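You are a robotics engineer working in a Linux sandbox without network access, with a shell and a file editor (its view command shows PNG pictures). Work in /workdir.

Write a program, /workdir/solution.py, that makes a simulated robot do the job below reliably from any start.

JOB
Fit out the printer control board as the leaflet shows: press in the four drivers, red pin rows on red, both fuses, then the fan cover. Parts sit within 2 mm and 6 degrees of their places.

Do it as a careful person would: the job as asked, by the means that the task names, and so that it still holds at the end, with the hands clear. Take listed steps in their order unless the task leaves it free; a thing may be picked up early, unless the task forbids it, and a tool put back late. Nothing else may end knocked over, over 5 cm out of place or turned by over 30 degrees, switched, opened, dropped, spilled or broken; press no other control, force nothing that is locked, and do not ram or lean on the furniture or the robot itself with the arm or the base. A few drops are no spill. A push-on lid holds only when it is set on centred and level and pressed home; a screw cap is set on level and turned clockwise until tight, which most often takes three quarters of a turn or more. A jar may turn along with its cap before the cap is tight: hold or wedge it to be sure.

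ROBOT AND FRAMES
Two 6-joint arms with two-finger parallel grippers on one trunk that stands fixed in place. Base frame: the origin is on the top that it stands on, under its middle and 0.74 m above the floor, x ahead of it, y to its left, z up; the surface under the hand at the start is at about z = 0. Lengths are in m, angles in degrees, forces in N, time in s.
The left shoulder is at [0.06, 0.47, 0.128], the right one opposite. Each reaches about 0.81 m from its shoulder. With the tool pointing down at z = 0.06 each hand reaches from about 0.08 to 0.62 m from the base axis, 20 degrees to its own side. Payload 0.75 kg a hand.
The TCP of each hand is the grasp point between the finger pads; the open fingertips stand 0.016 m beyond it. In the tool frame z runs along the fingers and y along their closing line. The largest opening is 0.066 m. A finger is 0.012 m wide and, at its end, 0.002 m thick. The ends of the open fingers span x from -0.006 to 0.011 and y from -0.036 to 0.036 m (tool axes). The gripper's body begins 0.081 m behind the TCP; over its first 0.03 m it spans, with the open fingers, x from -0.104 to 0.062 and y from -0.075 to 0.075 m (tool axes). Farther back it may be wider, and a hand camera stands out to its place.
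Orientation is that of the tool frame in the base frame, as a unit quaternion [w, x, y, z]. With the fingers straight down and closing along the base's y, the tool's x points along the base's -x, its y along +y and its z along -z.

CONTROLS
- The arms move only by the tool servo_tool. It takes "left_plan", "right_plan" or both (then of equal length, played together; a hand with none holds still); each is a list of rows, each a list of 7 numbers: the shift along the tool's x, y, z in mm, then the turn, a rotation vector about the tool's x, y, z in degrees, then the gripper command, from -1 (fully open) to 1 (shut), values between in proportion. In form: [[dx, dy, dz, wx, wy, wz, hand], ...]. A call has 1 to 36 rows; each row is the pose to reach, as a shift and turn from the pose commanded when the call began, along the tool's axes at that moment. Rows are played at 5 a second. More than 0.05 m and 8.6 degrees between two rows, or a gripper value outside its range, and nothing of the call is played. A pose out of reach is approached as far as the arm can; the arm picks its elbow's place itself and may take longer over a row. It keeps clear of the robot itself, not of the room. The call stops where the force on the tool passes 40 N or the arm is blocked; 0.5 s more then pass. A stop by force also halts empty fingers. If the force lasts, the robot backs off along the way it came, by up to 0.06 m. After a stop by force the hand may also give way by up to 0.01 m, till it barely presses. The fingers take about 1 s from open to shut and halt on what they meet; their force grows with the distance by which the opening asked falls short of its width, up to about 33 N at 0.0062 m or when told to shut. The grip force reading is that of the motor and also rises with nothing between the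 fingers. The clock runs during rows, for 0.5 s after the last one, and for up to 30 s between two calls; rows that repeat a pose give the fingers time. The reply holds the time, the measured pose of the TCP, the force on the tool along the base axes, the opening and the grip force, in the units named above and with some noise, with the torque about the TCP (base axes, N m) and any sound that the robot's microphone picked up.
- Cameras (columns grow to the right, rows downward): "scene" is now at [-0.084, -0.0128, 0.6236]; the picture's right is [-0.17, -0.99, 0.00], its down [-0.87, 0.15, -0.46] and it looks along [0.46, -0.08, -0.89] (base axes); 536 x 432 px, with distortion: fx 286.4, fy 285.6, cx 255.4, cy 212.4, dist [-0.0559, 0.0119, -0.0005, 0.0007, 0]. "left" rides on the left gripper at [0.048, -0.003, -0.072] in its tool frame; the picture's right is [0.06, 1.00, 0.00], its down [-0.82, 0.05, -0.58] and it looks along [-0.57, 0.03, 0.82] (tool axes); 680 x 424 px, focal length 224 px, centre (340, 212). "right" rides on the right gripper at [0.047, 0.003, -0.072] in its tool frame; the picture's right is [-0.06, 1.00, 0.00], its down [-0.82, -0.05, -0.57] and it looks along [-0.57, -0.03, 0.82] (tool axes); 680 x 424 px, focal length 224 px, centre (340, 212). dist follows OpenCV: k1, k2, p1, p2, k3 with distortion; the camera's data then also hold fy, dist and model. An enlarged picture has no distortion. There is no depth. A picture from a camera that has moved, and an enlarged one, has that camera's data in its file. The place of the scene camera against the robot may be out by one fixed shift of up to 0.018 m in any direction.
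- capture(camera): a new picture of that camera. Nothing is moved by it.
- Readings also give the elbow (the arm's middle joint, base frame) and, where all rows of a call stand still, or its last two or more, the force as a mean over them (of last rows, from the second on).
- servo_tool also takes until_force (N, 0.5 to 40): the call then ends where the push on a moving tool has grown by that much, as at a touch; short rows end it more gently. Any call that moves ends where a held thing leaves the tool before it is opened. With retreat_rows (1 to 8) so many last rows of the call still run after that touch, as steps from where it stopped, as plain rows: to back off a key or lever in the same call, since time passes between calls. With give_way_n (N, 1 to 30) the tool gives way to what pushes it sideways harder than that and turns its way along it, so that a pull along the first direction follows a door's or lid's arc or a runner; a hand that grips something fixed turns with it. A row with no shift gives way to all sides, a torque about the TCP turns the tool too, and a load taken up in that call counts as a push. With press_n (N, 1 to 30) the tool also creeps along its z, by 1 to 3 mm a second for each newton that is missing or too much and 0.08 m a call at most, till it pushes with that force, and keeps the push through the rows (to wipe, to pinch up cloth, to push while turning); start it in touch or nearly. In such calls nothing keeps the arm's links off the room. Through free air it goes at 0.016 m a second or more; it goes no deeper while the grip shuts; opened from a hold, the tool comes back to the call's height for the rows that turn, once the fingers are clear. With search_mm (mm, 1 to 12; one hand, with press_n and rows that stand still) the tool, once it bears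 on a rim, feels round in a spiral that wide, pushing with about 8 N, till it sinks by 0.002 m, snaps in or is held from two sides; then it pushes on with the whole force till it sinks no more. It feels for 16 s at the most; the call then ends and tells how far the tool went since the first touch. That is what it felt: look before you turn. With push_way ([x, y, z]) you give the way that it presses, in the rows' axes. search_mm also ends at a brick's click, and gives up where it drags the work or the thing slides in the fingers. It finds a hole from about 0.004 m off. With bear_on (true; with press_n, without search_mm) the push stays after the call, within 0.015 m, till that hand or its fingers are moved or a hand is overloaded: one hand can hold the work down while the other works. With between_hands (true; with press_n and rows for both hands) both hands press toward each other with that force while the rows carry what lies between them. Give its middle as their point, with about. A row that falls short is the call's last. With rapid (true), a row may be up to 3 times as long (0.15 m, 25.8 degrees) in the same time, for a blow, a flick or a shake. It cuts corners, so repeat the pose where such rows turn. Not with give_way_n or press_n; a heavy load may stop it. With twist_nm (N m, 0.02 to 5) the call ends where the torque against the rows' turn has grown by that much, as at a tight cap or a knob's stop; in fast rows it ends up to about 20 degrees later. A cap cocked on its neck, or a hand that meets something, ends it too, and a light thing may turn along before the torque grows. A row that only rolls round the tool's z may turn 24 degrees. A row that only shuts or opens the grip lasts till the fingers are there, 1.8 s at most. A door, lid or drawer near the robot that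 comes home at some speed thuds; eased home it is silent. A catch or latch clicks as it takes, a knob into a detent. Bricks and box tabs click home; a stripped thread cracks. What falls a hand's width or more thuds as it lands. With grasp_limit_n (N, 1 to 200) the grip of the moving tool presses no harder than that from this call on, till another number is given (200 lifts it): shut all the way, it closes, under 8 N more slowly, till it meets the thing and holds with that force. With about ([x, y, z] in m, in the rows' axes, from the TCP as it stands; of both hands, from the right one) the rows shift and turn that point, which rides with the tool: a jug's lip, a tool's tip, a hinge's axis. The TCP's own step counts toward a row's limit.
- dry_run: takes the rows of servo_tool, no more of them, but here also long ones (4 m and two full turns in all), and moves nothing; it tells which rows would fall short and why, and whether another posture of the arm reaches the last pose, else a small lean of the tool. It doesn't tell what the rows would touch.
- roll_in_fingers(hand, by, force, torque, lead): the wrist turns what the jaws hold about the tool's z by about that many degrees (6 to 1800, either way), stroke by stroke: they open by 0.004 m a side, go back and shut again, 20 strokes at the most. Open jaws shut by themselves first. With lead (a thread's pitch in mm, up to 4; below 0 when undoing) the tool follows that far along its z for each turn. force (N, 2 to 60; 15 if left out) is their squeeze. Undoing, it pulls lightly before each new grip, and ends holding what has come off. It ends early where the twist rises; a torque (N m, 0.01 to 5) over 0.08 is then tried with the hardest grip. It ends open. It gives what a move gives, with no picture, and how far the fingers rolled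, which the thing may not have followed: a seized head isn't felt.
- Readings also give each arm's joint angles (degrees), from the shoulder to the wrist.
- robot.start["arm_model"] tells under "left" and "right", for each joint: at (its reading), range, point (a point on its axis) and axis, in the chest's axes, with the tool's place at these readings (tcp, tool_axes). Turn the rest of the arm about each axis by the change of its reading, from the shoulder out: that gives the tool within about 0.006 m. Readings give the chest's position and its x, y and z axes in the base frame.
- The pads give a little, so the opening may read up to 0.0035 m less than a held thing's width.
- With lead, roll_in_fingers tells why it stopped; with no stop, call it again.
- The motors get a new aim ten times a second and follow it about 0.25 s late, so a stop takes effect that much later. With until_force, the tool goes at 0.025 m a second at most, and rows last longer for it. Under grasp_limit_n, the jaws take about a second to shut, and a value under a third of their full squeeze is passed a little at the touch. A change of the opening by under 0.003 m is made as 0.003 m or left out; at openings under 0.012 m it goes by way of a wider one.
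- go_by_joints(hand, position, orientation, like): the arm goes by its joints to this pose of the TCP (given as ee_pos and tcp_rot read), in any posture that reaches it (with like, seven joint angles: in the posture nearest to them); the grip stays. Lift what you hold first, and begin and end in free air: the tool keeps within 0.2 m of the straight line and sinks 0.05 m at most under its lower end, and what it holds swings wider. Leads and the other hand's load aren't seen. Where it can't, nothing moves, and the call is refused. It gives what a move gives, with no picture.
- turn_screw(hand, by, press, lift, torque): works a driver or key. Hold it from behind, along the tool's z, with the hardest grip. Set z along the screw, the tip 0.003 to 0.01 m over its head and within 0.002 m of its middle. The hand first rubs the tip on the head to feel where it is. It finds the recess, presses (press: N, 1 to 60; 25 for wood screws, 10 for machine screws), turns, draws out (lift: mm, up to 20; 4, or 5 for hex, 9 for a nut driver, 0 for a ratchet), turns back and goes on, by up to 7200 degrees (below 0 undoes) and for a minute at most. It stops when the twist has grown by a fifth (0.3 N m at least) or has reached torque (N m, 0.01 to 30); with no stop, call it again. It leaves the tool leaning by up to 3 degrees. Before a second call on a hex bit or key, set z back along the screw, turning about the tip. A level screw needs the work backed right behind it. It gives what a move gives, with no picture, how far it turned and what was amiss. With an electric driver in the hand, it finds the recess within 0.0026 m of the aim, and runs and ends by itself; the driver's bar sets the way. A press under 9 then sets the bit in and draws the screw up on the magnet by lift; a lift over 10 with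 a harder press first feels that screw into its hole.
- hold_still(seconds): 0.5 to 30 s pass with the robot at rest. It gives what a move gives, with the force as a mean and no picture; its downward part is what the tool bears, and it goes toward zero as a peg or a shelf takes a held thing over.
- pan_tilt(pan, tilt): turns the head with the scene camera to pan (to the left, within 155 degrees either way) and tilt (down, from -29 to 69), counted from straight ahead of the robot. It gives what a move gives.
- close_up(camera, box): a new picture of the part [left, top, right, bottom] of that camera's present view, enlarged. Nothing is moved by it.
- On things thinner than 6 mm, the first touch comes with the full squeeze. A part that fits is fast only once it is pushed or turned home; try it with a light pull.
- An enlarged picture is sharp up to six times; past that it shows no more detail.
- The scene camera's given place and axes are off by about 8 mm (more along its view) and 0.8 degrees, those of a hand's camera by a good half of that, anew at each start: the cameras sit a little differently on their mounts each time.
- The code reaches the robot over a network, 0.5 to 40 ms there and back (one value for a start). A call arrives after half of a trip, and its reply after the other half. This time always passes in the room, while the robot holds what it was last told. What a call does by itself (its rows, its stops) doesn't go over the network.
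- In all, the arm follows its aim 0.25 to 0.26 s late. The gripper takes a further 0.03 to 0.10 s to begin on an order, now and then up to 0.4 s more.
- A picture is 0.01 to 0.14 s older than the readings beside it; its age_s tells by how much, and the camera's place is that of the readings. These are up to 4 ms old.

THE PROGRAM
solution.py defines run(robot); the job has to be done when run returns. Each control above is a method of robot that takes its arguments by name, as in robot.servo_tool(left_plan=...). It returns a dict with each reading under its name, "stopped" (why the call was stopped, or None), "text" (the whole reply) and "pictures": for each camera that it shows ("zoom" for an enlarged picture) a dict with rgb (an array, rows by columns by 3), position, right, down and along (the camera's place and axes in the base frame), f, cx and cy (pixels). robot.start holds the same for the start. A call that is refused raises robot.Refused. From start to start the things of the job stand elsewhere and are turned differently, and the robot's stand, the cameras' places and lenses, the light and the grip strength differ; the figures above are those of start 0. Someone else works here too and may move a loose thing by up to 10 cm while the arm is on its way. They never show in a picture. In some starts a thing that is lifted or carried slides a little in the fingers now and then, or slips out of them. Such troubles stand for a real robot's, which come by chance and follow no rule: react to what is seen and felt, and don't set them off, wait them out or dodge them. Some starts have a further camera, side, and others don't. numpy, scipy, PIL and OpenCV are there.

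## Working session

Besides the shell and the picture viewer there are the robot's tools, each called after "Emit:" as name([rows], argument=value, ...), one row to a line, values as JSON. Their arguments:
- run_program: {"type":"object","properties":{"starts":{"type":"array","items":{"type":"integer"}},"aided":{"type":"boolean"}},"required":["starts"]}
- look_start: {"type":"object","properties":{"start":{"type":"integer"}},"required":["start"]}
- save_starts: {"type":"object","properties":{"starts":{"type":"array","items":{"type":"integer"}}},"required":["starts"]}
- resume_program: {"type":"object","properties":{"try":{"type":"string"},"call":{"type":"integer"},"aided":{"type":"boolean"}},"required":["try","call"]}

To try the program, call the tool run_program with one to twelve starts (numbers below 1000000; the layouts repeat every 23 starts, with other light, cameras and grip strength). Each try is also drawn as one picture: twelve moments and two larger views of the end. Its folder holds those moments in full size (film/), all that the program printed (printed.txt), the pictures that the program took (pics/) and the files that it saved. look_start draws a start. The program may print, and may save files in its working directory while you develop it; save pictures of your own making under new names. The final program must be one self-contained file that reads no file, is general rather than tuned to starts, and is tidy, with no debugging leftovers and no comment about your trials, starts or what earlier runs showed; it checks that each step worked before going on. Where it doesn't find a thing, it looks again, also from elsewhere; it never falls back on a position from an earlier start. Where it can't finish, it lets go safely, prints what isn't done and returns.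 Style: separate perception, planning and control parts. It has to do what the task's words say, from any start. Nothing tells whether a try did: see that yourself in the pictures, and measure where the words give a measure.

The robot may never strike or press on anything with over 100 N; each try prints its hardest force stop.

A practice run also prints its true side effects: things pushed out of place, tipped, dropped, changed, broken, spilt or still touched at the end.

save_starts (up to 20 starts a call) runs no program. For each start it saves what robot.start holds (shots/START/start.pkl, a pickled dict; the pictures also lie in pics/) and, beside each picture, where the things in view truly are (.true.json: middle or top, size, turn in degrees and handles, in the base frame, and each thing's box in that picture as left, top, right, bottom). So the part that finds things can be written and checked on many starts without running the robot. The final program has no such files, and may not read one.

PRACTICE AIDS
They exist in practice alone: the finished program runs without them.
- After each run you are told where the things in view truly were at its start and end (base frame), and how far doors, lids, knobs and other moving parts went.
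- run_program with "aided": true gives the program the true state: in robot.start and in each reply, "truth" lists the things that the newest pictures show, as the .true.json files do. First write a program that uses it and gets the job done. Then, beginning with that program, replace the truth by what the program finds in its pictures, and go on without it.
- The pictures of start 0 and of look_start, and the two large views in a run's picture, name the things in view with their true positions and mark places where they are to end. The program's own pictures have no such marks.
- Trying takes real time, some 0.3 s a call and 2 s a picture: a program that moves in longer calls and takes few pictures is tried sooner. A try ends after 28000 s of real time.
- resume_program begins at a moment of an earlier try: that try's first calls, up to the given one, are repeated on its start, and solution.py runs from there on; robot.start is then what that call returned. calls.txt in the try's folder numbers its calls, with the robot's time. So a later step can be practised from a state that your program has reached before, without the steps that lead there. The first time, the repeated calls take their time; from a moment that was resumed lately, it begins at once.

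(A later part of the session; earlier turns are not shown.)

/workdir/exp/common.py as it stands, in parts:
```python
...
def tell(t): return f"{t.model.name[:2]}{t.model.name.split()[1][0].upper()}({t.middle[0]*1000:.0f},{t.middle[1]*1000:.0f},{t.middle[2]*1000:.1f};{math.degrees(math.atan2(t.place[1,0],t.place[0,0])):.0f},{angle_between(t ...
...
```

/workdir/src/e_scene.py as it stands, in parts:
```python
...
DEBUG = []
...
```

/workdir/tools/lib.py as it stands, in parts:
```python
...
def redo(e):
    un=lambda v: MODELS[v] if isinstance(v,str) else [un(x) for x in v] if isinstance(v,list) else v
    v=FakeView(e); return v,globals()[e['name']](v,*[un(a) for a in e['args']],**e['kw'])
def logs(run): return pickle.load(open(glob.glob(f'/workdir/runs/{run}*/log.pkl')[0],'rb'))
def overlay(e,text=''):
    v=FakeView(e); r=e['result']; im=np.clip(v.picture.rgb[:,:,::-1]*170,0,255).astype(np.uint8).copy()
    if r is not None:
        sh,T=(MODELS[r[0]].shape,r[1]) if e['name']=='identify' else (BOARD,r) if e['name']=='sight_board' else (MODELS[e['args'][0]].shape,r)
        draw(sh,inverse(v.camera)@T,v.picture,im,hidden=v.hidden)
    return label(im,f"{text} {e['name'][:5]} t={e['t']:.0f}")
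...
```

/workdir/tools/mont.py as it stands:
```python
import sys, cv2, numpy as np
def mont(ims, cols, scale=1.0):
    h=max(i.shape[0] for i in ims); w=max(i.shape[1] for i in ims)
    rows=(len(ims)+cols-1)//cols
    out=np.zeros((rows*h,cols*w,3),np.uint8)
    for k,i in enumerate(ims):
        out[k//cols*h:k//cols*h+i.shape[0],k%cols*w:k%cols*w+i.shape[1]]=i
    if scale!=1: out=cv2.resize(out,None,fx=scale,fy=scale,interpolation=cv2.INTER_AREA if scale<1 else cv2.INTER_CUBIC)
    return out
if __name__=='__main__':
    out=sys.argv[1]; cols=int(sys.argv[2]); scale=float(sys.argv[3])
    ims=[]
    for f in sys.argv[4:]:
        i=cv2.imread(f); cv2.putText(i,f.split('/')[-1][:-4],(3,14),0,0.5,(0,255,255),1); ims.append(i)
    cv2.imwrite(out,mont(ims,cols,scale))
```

View /workdir/v/a.png

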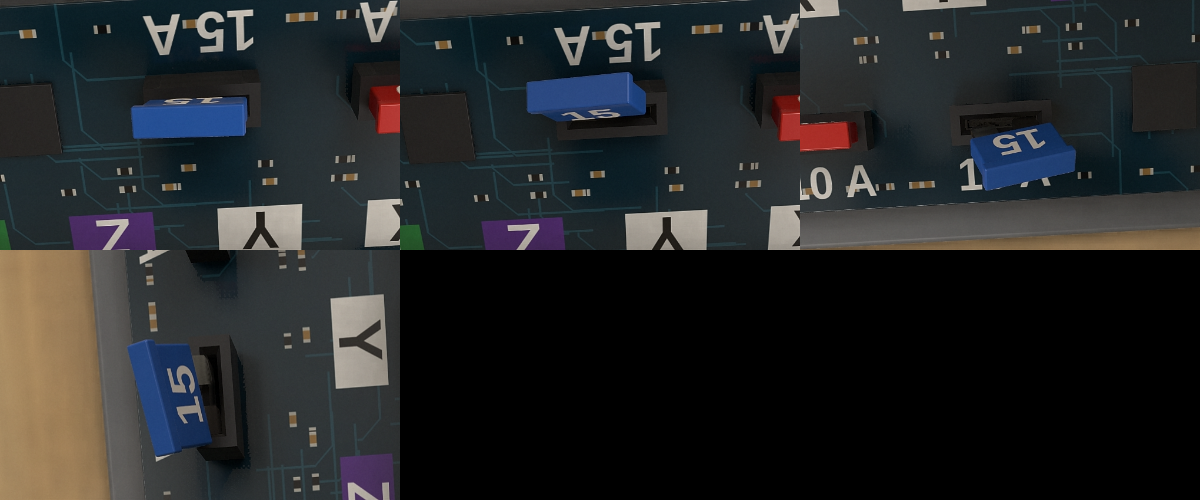

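```bash
cd /workdir && cat tools/lib.py && cat src/b_vision.py | sed -n '1,296p'
```

```text
import os,sys,glob,pickle
sys.path.insert(0,'/workdir/tools')
from mont import mont
for _f in sorted(glob.glob('/workdir/src/[a-y]_*.py')): exec(compile(open(_f).read(),_f,'exec'),globals())
exec(open('/workdir/exp/common.py').read(),globals())
import json
def load(path):
    d=json.load(open(path[:-4]+'.json')); d['rgb']=cv2.imread(path)[:,:,::-1]; return d
MODELS={m.name:m for _,m,_ in STEPS}
class FakeView(View):
    def __init__(s,e):
        s.e=e; s.picture=Picture(dict(rgb=cv2.imdecode(e['jpg'],1),f=e['f'],cx=e['centre'][0]+.5,cy=e['centre'][1]+.5),e['white'])
        s.eye=type('E',(),dict(mount=e['mount'])); s.screens=[(Shape(finger_blocks(e['opening'],0.5),20),np.eye(4))]
        for shp,T in e['held']: s.screens.append((([m.shape for m in MODELS.values() if m.name==shp or m.shape.blocks.shape==shp]+[BOARD])[0],T))
    camera=property(lambda s:s.e['camera']); tool=property(lambda s:s.e['camera']@inverse(s.e['mount']))
    def enlarge(s,*a): return s.picture
def redo(e):
    un=lambda v: MODELS[v] if isinstance(v,str) else [un(x) for x in v] if isinstance(v,list) else v
    v=FakeView(e); return v,globals()[e['name']](v,*[un(a) for a in e['args']],**e['kw'])
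def logs(run): return pickle.load(open(glob.glob(f'/workdir/runs/{run}*/log.pkl')[0],'rb'))
def overlay(e,text=''):
    v=FakeView(e); r=e['result']; im=np.clip(v.picture.rgb[:,:,::-1]*170,0,255).astype(np.uint8).copy()
    if r is not None:
        sh,T=(MODELS[r[0]].shape,r[1]) if e['name']=='identify' else (BOARD,r) if e['name']=='sight_board' else (MODELS[e['args'][0]].shape,r)
        draw(sh,inverse(v.camera)@T,v.picture,im,hidden=v.hidden)
    return label(im,f"{text} {e['name'][:5]} t={e['t']:.0f}")
def load_scene(run):
    d=pickle.load(open(glob.glob(f'/workdir/runs/{run}*/scene.pkl')[0],'rb'))
    robot=type('R',(),dict(start=d['start'])); arms=[]
    for side,off,room in d['arms']:
        a=Arm(robot,side); a.offsets=off; a.elbow_room=room; arms.append(a)
    sc=Scene(d['board'],robot_blocks([a.kinematics.shoulder for a in arms])); sc.clutter=d['clutter'].astype(np.float32); sc.loose=[Thing(MODELS[n],p) for n,p in d['loose']]
    sc.seated=[Thing(MODELS[n],p) for n,p in d.get('seated',[])]
    return sc,arms

# ======================================================================================
# Perception: colours, block models and their fit to pictures
# ======================================================================================

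TABLE_TINT = np.array([1.0, 0.83, 0.60], np.float32)    # the wood under white light

# name: hue, its tolerance (degrees), ranges of saturation and of brightness (the table's is 1)
MATERIALS = {
    "table": (33, 14, (0.27, 0.62), (0.13, 3.0)),
    "red": (0, 14, (0.42, 1.1), (0.13, 3.0)),
    "blue": (219, 17, (0.42, 1.1), (0.20, 3.0)),
    "green": (132, 28, (0.33, 1.1), (0.13, 3.0)),
    "purple": (275, 28, (0.28, 1.1), (0.14, 3.0)),
    "white": (0, 999, (-1.0, 0.21), (0.33, 3.0)),
    "metal": (0, 999, (-1.0, 0.23), (0.20, 3.0)),
    "gold": (45, 14, (0.60, 1.1), (0.15, 3.0)),
    "dark": (0, 999, (-1.0, 1.1), (-1.0, 0.40)),
    "finger": (0, 999, (-1.0, 1.1), (-1.0, 0.42)),
}
MATERIAL_INDEX = {name: i for i, name in enumerate(MATERIALS)}


def soft_within(values, low, high, softness):
    return np.clip(np.minimum(values - low, high - values) / softness + 0.5, 0, 1)


class Picture:
    """A picture of a hand camera; white holds the channel values of white that is as bright as the table."""

    def __init__(self, data, white):
        self.rgb = data["rgb"].astype(np.float32) / white
        self.f = data["f"]
        self.centre = np.array([data["cx"], data["cy"]]) - 0.5
        self.size = np.array(self.rgb.shape[1::-1])
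        self._maps = {}
        self._hsv = None

    def project(self, points):
        return points[..., :2] / np.maximum(points[..., 2:], 1e-4) * self.f + self.centre

    def rays(self, pixels):
        flat = (np.asarray(pixels, float) - self.centre) / self.f
        return np.concatenate([flat, np.ones_like(flat[..., :1])], axis=-1)

    def holds(self, pixels, margin=0):
        return np.all((pixels >= margin) & (pixels <= self.size - 1 - margin), axis=-1)

    def likeness(self, material):
        """For each pixel, from 0 to 1, how much it looks like the material."""
        if material not in self._maps:
            if self._hsv is None:
                self._hsv = cv2.split(cv2.cvtColor(cv2.GaussianBlur(self.rgb, (0, 0), 0.7) + 0.015, cv2.COLOR_RGB2HSV))
            hue, saturation, value = self._hsv
            centre, tolerance, saturations, values = MATERIALS[material]
            self._maps[material] = (soft_within((hue - centre + 180) % 360 - 180, -tolerance, tolerance, 10)
                                    * soft_within(saturation, *saturations, 0.10)
                                    * soft_within(value, *values, 0.08)).astype(np.float32)
        return self._maps[material]

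    def edges(self, blur=1.5):
        """For each pixel the way that its edge runs, as a doubled angle; clear edges have length 1 in any light."""
        if blur not in self._maps:
            root = cv2.GaussianBlur(np.sqrt(self.rgb + 0.02), (0, 0), blur)
            gx, gy = (cv2.Sobel(root, -1, *order) * blur for order in ((1, 0), (0, 1)))
            xx, xy, yy = ((a * b).sum(2) for a, b in ((gx, gx), (gx, gy), (gy, gy)))
            self._maps[blur] = np.dstack([xx - yy, 2 * xy]) / (xx + yy + 0.03)[..., None]
        return self._maps[blur]


def sample(image, pixels):
    """The image's values at fractional pixels, given as rows x columns x 2."""
    pixels = pixels.astype(np.float32)
    return cv2.remap(image, pixels[..., 0], pixels[..., 1], cv2.INTER_LINEAR, borderMode=cv2.BORDER_REPLICATE)


class Shape:
    """A rigid thing made of blocks: (material, x range, y range, z range) in mm.

    Two more ranges give x and y at the second z, for a block that tapers. A material that ends
    in "?" takes up room, but its edges are not looked for.
    """

    FACES = [(0, 3, 1, 2), (4, 7, 6, 5), (0, 5, 4, 1), (2, 7, 3, 6), (0, 6, 2, 4), (1, 7, 5, 3)]
    EDGES = [(a, a | bit) for bit in (1, 2, 4) for a in range(8) if not a & bit]

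    def __init__(self, blocks, spacing):
        self.materials = [block[0].rstrip("?") for block in blocks]
        self.kinds = np.array([MATERIAL_INDEX[name] for name in self.materials] + [-1])
        self.blocks = np.array([self.block_corners(*block[1:]) for block in blocks]) * MM
        self.corners = self.blocks.reshape(-1, 3)
        self.middle = (self.corners.min(0) + self.corners.max(0)) / 2
        self.radius = np.linalg.norm(self.corners - self.middle, axis=1).max()
        quads = self.blocks[:, self.FACES] / MM
        normals = unit(np.cross(quads[:, :, 1] - quads[:, :, 0], quads[:, :, 3] - quads[:, :, 2]))
        normals *= np.sign(np.sum(normals * (quads.mean(2) - quads.mean((1, 2))[:, None]), -1, keepdims=True))
        self.normals = normals.transpose(1, 0, 2).astype(np.float32)
        self.offsets = np.sum(normals * quads.mean(2), -1).T * MM
        spots = [(index, a, b, (step + 0.5) / count)
                 for index, block in enumerate(blocks) if not block[0].endswith("?") for a, b in self.EDGES
                 for count in [int(np.linalg.norm(self.blocks[index, a] - self.blocks[index, b]) / spacing / MM + 0.4)]
                 for step in range(count)]
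        self.owners, self.starts, self.ends, self.shares = map(np.array, zip(*spots))
        spans = self.blocks[self.owners, self.ends] - self.blocks[self.owners, self.starts]
        self.edge_points = self.blocks[self.owners, self.starts] + self.shares[:, None] * spans
        self.directions = unit(spans)

    @staticmethod
    def block_corners(xs, ys, zs, far_xs=None, far_ys=None):
        levels = ((xs, ys), (far_xs or xs, far_ys or ys))
        return [(levels[k][0][i], levels[k][1][j], zs[k]) for i in (0, 1) for j in (0, 1) for k in (0, 1)]

    def cast(self, place, rays):
        """Depth, block (-1 for none) and face that camera rays meet, with the shape at a place."""
        origin = -place[:3, :3].T @ place[:3, 3]
        rates = (rays @ place[:3, :3]).astype(np.float32) @ self.normals.transpose(0, 2, 1) + np.float32(1e-9)
        depths = (self.offsets - self.normals @ origin).astype(np.float32)[:, None] / rates
        entries = np.where(rates < 0, depths, np.float32(-1))
        near = entries.max(0)
        near[(near > np.where(rates < 0, np.float32(9), depths).min(0)) | (near < 0)] = np.inf
        block = near.argmin(1)
        rows = np.arange(len(rays))
        depth = near[rows, block]
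        return depth, np.where(np.isfinite(depth), block, -1), entries[:, rows, block].argmax(0)

    def hides(self, place, points):
        """Which of these points (camera frame) the shape stands in front of."""
        return self.cast(place, points)[0] < 0.995


@dataclass
class Edges:
    """Points on the edges of a shape that a picture should show, with the materials on their two sides."""
    picture: Picture
    index: np.ndarray
    before: np.ndarray
    after: np.ndarray


def edge_lines(shape, place, picture, index):
    points = apply(place, shape.edge_points[index])
    pixels = picture.project(points)
    along = unit(picture.project(points + 0.1 * MM * shape.directions[index] @ place[:3, :3].T) - pixels)
    return points, pixels, np.column_stack([-along[:, 1], along[:, 0]])


def visible_edges(shape, place, picture, hidden=None):
    index = np.arange(len(shape.edge_points))
    points, pixels, normals = edge_lines(shape, place, picture, index)
    keep = picture.holds(pixels, 5) & (points[:, 2] > 0.01)
    if hidden is not None:
        keep[keep] = ~hidden(points[keep])
    index, points, pixels, normals = index[keep], points[keep], pixels[keep], normals[keep]
    side = normals * (0.06 * MM * picture.f / points[:, 2:])
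    depth_a, block_a, face_a = shape.cast(place, picture.rays(pixels - side))
    depth_b, block_b, face_b = shape.cast(place, picture.rays(pixels + side))
    before, after = shape.kinds[block_a], shape.kinds[block_b]
    in_front = np.abs(np.minimum(depth_a, depth_b) - points[:, 2]) < 0.5 * MM
    own = (block_a == shape.owners[index]) | (block_b == shape.owners[index])
    stepped = np.maximum(depth_a, depth_b) > points[:, 2] + 2 * MM
    keep = in_front & own & ((before != after) | (face_a != face_b) | stepped)
    return Edges(picture, index[keep], before[keep], after[keep])


def find_edges(shape, place, edges, reach, sharp):
    """Looks across each edge for the step between its two materials or, if sharp, for the steepest change.

    Returns for each edge point where the step lies, the normal and a weight from 0 to 1.
    """
    picture = edges.picture
    points, pixels, normals = edge_lines(shape, place, picture, edges.index)
    stride = np.maximum(reach * picture.f / points[:, 2] / 8, 0.5)
    steps = np.arange(-11, 12)
    track = pixels[:, None] + normals[:, None] * (stride[:, None] * steps)[..., None]
    sides = np.zeros((2,) + track.shape[:2], np.float32)
    for material in set(shape.materials):
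        kind = MATERIAL_INDEX[material]
        for values, kinds in zip(sides, (edges.before, edges.after)):
            if np.any(kinds == kind):
                values[kinds == kind] = sample(picture.likeness(material), track[kinds == kind])
    plain = [(kinds < 0) | (kinds == MATERIAL_INDEX["dark"]) for kinds in (edges.before, edges.after)]
    for this, other in ((0, 1), (1, 0)):
        rows = plain[this] & ~plain[other]
        sides[this][rows] = 1 - sides[other][rows]
    contrast = sides[0] - sides[1]
    response = np.clip(sum(contrast[:, 3 - k:20 - k] - contrast[:, 3 + k:20 + k] for k in (1, 2, 3)) / 5, 0, 1)
    if sharp:
        colours = np.sqrt(np.maximum(sample(picture.rgb, track), 0) + 0.02)
        change = np.linalg.norm(colours[:, 4:21] - colours[:, 2:19], axis=2)
        fitting = np.where((edges.before == edges.after)[:, None], 0.5 * sides[0][:, 3:20], 0.15 + response)
        response = change / (change.max(1, keepdims=True) + 0.06) * np.minimum(fitting, 1)
    best = (response * (1 - 0.5 * (steps[3:20] / 8) ** 2)).argmax(1).clip(1, 15)
    rows = np.arange(len(best))
    left, top, right = (response[rows, best + k] for k in (-1, 0, 1))
    fraction = np.clip((right - left) / (2 * np.maximum(2 * top - left - right, 1e-3)), -0.5, 0.5)
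    return pixels + normals * ((best - 8 + fraction) * stride)[:, None], normals, top


@dataclass
class Fit:
    """A shape's pose in the camera's frame, the share of its edges that were found there and their count."""
    place: np.ndarray
    quality: float = 0.0
    count: int = 0
    information: np.ndarray = None


def belief(millimetres, degrees, axes=np.eye(3)):
    """The information matrix of a pose that may be off by so much along and about each of three axes."""
    spreads = np.concatenate([np.multiply(millimetres, [MM] * 3), np.radians(np.multiply(degrees, [1] * 3))])
    both = np.kron(np.eye(2), axes)
    return both @ np.diag(spreads ** -2) @ both.T


def fit_shape(shape, place, pictures, reaches, hidden=None, prior=belief(20, 15)):
    """Moves a shape from a guessed place until its edges lie on those in pictures of one camera pose.

    reaches are the search distances (mm) of the rounds; prior is the belief in the guess.
    """
    guess, result = place, Fit(place)
    for reach in np.array(reaches) * MM:
        views = [visible_edges(shape, place, picture, hidden) for picture in pictures]
        views = [edges for edges in views if len(edges.index) >= 6]
        if not views:
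            return Fit(place)
        found = [find_edges(shape, place, edges, reach, reach <= 0.6 * MM) for edges in views]
        local = np.vstack([shape.edge_points[edges.index] for edges in views])
        targets = np.vstack([edges.picture.rays(f[0])[:, :2] for edges, f in zip(views, found)])
        normals, weights = np.vstack([f[1] for f in found]), np.concatenate([f[2] for f in found])
        pixel = np.concatenate([np.full(len(edges.index), 1 / edges.picture.f) for edges in views])
        for scale in (0.6, 0.35, 0.2, 0.2):
            points = apply(place, local)
            pivot = apply(place, shape.middle)
            flat = points[:, :2] / points[:, 2:]
            misses = np.sum((targets - flat) * normals, 1) * points[:, 2]
            spread = np.maximum(scale * reach, 0.6 * pixel * points[:, 2])
            gradient = np.column_stack([normals, -np.sum(flat * normals, 1)])
            jacobian = np.hstack([gradient, np.cross(points - pivot, gradient)])
            strength = weights / (1 + (misses / spread) ** 2) ** 2 / (3 * spread) ** 2
            information = jacobian.T @ (jacobian * strength[:, None])
            strayed = np.concatenate([pivot - apply(guess, shape.middle), rotvec(place[:3, :3] @ guess[:3, :3].T)])
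            step = np.linalg.solve(information + prior, jacobian.T @ (strength * misses) - prior @ strayed)
            rotation = rot(step[3:])
            place = pose(rotation, pivot + step[:3] - rotation @ pivot) @ place
        outline = np.concatenate([edges.before != edges.after for edges in views])
        agreed = np.minimum(weights * 2, 1) * (np.abs(misses) < 2 * spread)
        result = Fit(place, float(agreed[outline].mean()) if outline.any() else 0.0, int(agreed.sum()), information)
    return result


def edge_support(shape, place, picture, hidden):
    """How well, up to 1, the picture's edges bear out a shape's pose. Colours play no part in it."""
    index = visible_edges(shape, place, picture, hidden).index
    if len(index) < 30:
        return 0.0
    _, pixels, normals = edge_lines(shape, place, picture, index)
    ways = np.column_stack([normals[:, 0] ** 2 - normals[:, 1] ** 2, 2 * normals[:, 0] * normals[:, 1]])
    return float(np.sum(sample(picture.edges(), pixels[None])[0] * ways, 1).mean())


def scan(shape, places, picture, cell, leeway, unseen=False):
    """Slides the shape's coloured silhouette, at each of some places, over the picture by up to leeway (m).

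    Returns (score, place) pairs, the best first. A score is the area (mm^2) that fits less that which does not;
    unseen pixels count for nothing.
    """
    depth = apply(places[0], shape.middle)[2]
    zoom = min(depth / (cell * picture.f), 1.0)
    pad = int((leeway + 2 * shape.radius) * picture.f * zoom / depth) + 2
    size = np.maximum(np.round(picture.size * zoom).astype(int), 1)
    zoom = size / picture.size
    gains = {}
    for material in set(shape.materials) - {"dark"}:
        gain = picture.likeness(material) - 0.35 - 0.25 * picture.likeness("table") + 0.2 * picture.likeness("dark")
        gain = np.where(unseen, np.float32(0), gain)
        gains[MATERIAL_INDEX[material]] = np.pad(cv2.resize(gain, tuple(size), interpolation=cv2.INTER_AREA), pad)
    slack = int(leeway * picture.f * zoom[0] / depth) + 1
    results = []
    for place in places:
        corners = (picture.project(apply(place, shape.corners)) + 0.5) * zoom - 0.5
        low = np.maximum(np.floor(corners.min(0)).astype(int), slack - pad)
        high = np.minimum(np.ceil(corners.max(0)).astype(int) + 1, size + pad - slack)
        if np.any(high <= low):
            continue
        grid = np.stack(np.meshgrid(np.arange(low[0], high[0]), np.arange(low[1], high[1])), axis=-1)
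        kinds = shape.kinds[shape.cast(place, picture.rays((grid.reshape(-1, 2) + 0.5) / zoom - 0.5))[1]]
        window = tuple(slice(low[i] + pad - slack, high[i] + pad + slack) for i in (1, 0))
        total = sum(cv2.matchTemplate(gain[window], (kinds == kind).reshape(grid.shape[:2]).astype(np.float32),
                                      cv2.TM_CCORR) for kind, gain in gains.items())
        row, column = np.unravel_index(total.argmax(), total.shape)
        middle = apply(place, shape.middle)
        moved = picture.rays(picture.project(middle) + (np.array([column, row]) - slack) / zoom) * middle[2]
        area = (middle[2] / (picture.f * zoom[0] * MM)) ** 2
        results.append((float(total[row, column]) * area, shifted(place, moved - middle)))
    return sorted(results, key=lambda result: -result[0])
```

```bash
cd /workdir && sed -i "s#glob.glob(f'/workdir/runs/{run}\*/log.pkl')\[0\]#sorted(glob.glob(f'/workdir/runs/{run}*/log.pkl'),key=len)[0]#; s#glob.glob(f'/workdir/runs/{run}\*/scene.pkl')\[0\]#sorted(glob.glob(f'/workdir/runs/{run}*/scene.pkl'),key=len)[0]#" tools/lib.py && cat > dev/ident.py <<'EOF'
exec(open('/workdir/tools/lib.py').read())
L=logs('036_start2'); DEBUG.append('')
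ims=[]
for i,e in enumerate(L):
    if e['name']=='identify' and 880<e['t']<1300 and np.linalg.norm(e['args'][0][:2]-[0.27,-0.022])<0.03:
        del DEBUG[1:]; t=time.time(); v,r=redo(e); print(i,round(e['t']),e['args'][0]*1000,DEBUG,r and tell(r),round(time.time()-t,1))
        ims.append(overlay(e,str(i)))
cv2.imwrite('v/a.png',mont(ims[:12],4,0.45))
EOF
python3 dev/ident.py
```

```text
67 914 [271.78 -12.03  12.  ] ['', 'blf 147 0.17'] None 0.5
68 914 [272.   -42.03  12.  ] ['', 'blf 147 0.18'] None 0.5
92 933 [271.78 -12.03  12.  ] ['', 'blf 163 0.22'] None 0.5
93 933 [272.   -42.03  12.  ] ['', 'blf 139 0.27'] None 0.4
141 1106 [271.78 -12.03  12.  ] ['', 'blf 146 0.18'] None 0.5
142 1106 [272.   -42.03  12.  ] ['', 'blf 146 0.18'] None 0.4
166 1126 [271.78 -12.03  12.  ] ['', 'blf 175 0.30'] None 0.5
167 1126 [272.   -42.03  12.  ] ['', 'blf 141 0.25'] None 0.6
214 1290 [271.78 -12.03  12.  ] ['', 'blf 148 0.18'] None 0.5
215 1290 [272.   -42.03  12.  ] ['', 'blf 148 0.17'] None 0.4
```

View /workdir/v/a.png

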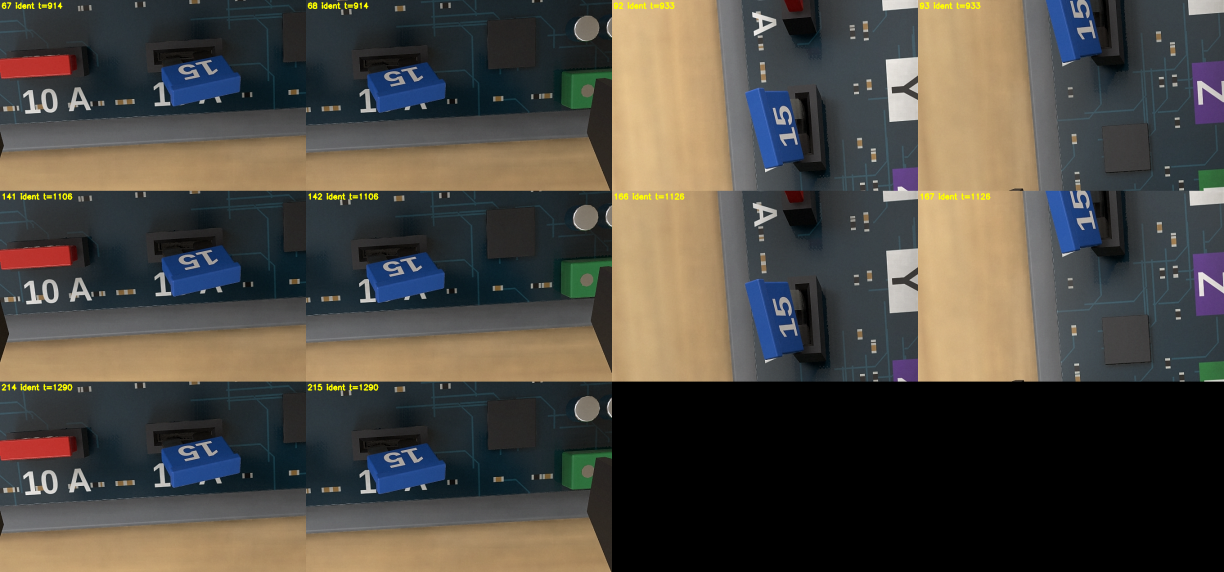

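```bash
cd /workdir && cat src/d_cameras.py | sed -n '1,112p'; grep -h "TROUBLE" runs/*/notes.txt | grep -i "left the tool\|in the fingers" | cut -c1-120; grep -l "left the tool\|not in the fingers" runs/*/notes.txt
```

```text
# ======================================================================================
# Perception: the hand cameras, the board, and calibration of the arms against it
# ======================================================================================

def camera_pose(data):
    axes = np.column_stack([data["right"], data["down"], data["along"]])
    return pose(Rotation.from_matrix(axes).as_matrix(), data["position"])


def table_white(rgb):
    """White as bright as the table, from a picture in which the table is the commonest bright colour."""
    colours = rgb[:260:3, ::3].reshape(-1, 3).astype(np.float32) + 1
    colours = colours[colours.sum(1) > 0.5 * np.median(colours.sum(1))]
    tints = np.log(colours[:, ::2] / colours[:, 1:2])
    distances = np.linalg.norm(tints - np.log(TABLE_TINT[::2] / TABLE_TINT[1]), axis=1)
    chosen = distances < 0.3
    for _ in range(5):
        chosen = np.linalg.norm(tints - np.median(tints[chosen] if chosen.any() else tints, 0), axis=1) < 0.12
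    return np.median(colours[chosen], 0) / TABLE_TINT


def fill_outline(canvas, pixels, value):
    corners = np.round(np.clip(pixels, -30000, 30000) * 8).astype(np.int32)
    cv2.fillConvexPoly(canvas, cv2.convexHull(corners), value, shift=3)


class Eye:
    """The camera on one hand. mount is its calibrated pose in the tool frame."""

    def __init__(self, robot, arm):
        self.robot, self.arm = robot, arm
        self.read_mount = inverse(arm.read_tool) @ camera_pose(robot.start["pictures"][arm.side])
        self.mount = self.read_mount
        self.white = None

    def look(self):
        data = self.robot.capture(camera=self.arm.side)["pictures"][self.arm.side]
        if self.white is None:
            self.white = table_white(data["rgb"])
        return View(self, data)

    def joints(self, data):
        return self.arm.kinematics.solve(camera_pose(data) @ inverse(self.read_mount))[0]

    def aimed_at(self, point, distance, yaw, tilt):
        """The tool pose from which a point is seen at a distance, above the fingertips."""
        tool = pointing_down(point, yaw, tilt)
        return shifted(tool, -tool[:3, :3] @ (self.read_mount[:3, 3] + distance * unit([-0.2, 0, 1])))


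class View:
    """A picture from one posture of an arm. While the arm stays there, parts of it can be enlarged."""

    def __init__(self, eye, data):
        self.eye, self.picture, self.q = eye, Picture(data, eye.white), eye.joints(data)
        self.screens = [(Shape(finger_blocks(eye.arm.opening, 0.5), 20), np.eye(4))]

    @property
    def tool(self):
        return self.eye.arm.kinematics.forward(self.q + self.eye.arm.offsets)

    @property
    def camera(self):
        return self.tool @ self.eye.mount

    def past(self, shape, place):
        """The same view, knowing that a shape at a pose of the base frame may stand in the way."""
        view = copy.copy(self)
        view.screens = self.screens + [(shape, inverse(self.tool) @ place)]
        return view

    def hidden(self, points):
        """Which of these points (camera frame) the fingers or other screens stand in front of."""
        return np.any([shape.hides(inverse(self.eye.mount) @ place, points) for shape, place in self.screens], axis=0)

    def pixels(self, points):
        """Where points of the base frame lie in the picture, and which of them it shows."""
        local = apply(inverse(self.camera), np.reshape(points, (-1, 3)))
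        pixels = self.picture.project(local)
        shown = self.picture.holds(pixels) & (local[:, 2] > 0.01)
        shown[shown] = ~self.hidden(local[shown])
        return pixels.reshape(np.shape(points)[:-1] + (2,)), shown.reshape(np.shape(points)[:-1])

    def on_plane(self, pixels, height):
        """The points of a level plane that are seen at these pixels."""
        rays = self.picture.rays(pixels) @ self.camera[:3, :3].T
        return self.camera[:3, 3] + rays * (height - self.camera[2, 3]) / np.minimum(rays[..., 2:], -1e-3)

    def enlarge(self, points, border=0.0):
        """A close-up that takes in these points of the base frame, with a border (m) around them."""
        local = apply(inverse(self.camera), np.reshape(points, (-1, 3)))
        pixels = np.clip(self.picture.project(local), 0, self.picture.size)
        extent = np.ptp(pixels, axis=0) + 2 * border * self.picture.f / max(local[:, 2].mean(), 0.03)
        size = self.picture.size * np.clip(np.max(extent / self.picture.size), 1 / 6, 0.95)
        corner = np.clip((pixels.min(0) + pixels.max(0) - size) / 2, 0, self.picture.size - size)
        box = np.round(np.concatenate([corner, corner + size])).astype(int).tolist()
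        data = self.eye.robot.close_up(camera=self.eye.arm.side, box=box)["pictures"]["zoom"]
        self.q = self.eye.joints(data)
        return Picture(data, self.eye.white)

    def outline(self, blocks, border, picture=None):
        """The pixels of a picture that blocks (corners in the base frame) cover, with a border."""
        picture = picture or self.picture
        mask = np.zeros(picture.rgb.shape[:2], np.uint8)
        for corners in apply(inverse(self.camera), np.reshape(blocks, (-1, 8, 3))):
            if corners[:, 2].min() > 0.005:
                fill_outline(mask, picture.project(corners), 1)
        return cv2.dilate(mask, np.ones((2 * border + 1,) * 2)) > 0

    def accounted(self, picture):
TROUBLE 447.9 the right arm stopped: stopped in row 2 (right hand): the held thing left the tool; the commanded pose is 
TROUBLE 993.6 the right arm stopped: stopped in row 6 (right hand): the held thing left the tool; the commanded pose is 
TROUBLE 1064.0 the right arm stopped: stopped in row 25 (right hand): the held thing left the tool; the commanded pose i
TROUBLE 682.8 the left arm stopped: stopped in row 6 (left hand): the held thing left the tool; the commanded pose is no
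TROUBLE 864.5 the blue fuse is not in the fingers
TROUBLE 988.5 the blue fuse is not in the fingers
TROUBLE 1094.4 the blue fuse is not in the fingers
TROUBLE 1201.2 the blue fuse is not in the fingers
TROUBLE 1333.0 the blue fuse is not in the fingers
TROUBLE 1435.0 the blue fuse is not in the fingers
TROUBLE 1585.5 the blue fuse is not in the fingers
TROUBLE 775.2 the blue fuse is not seen in the fingers
runs/034_start0/notes.txt
runs/035_start4/notes.txt
```

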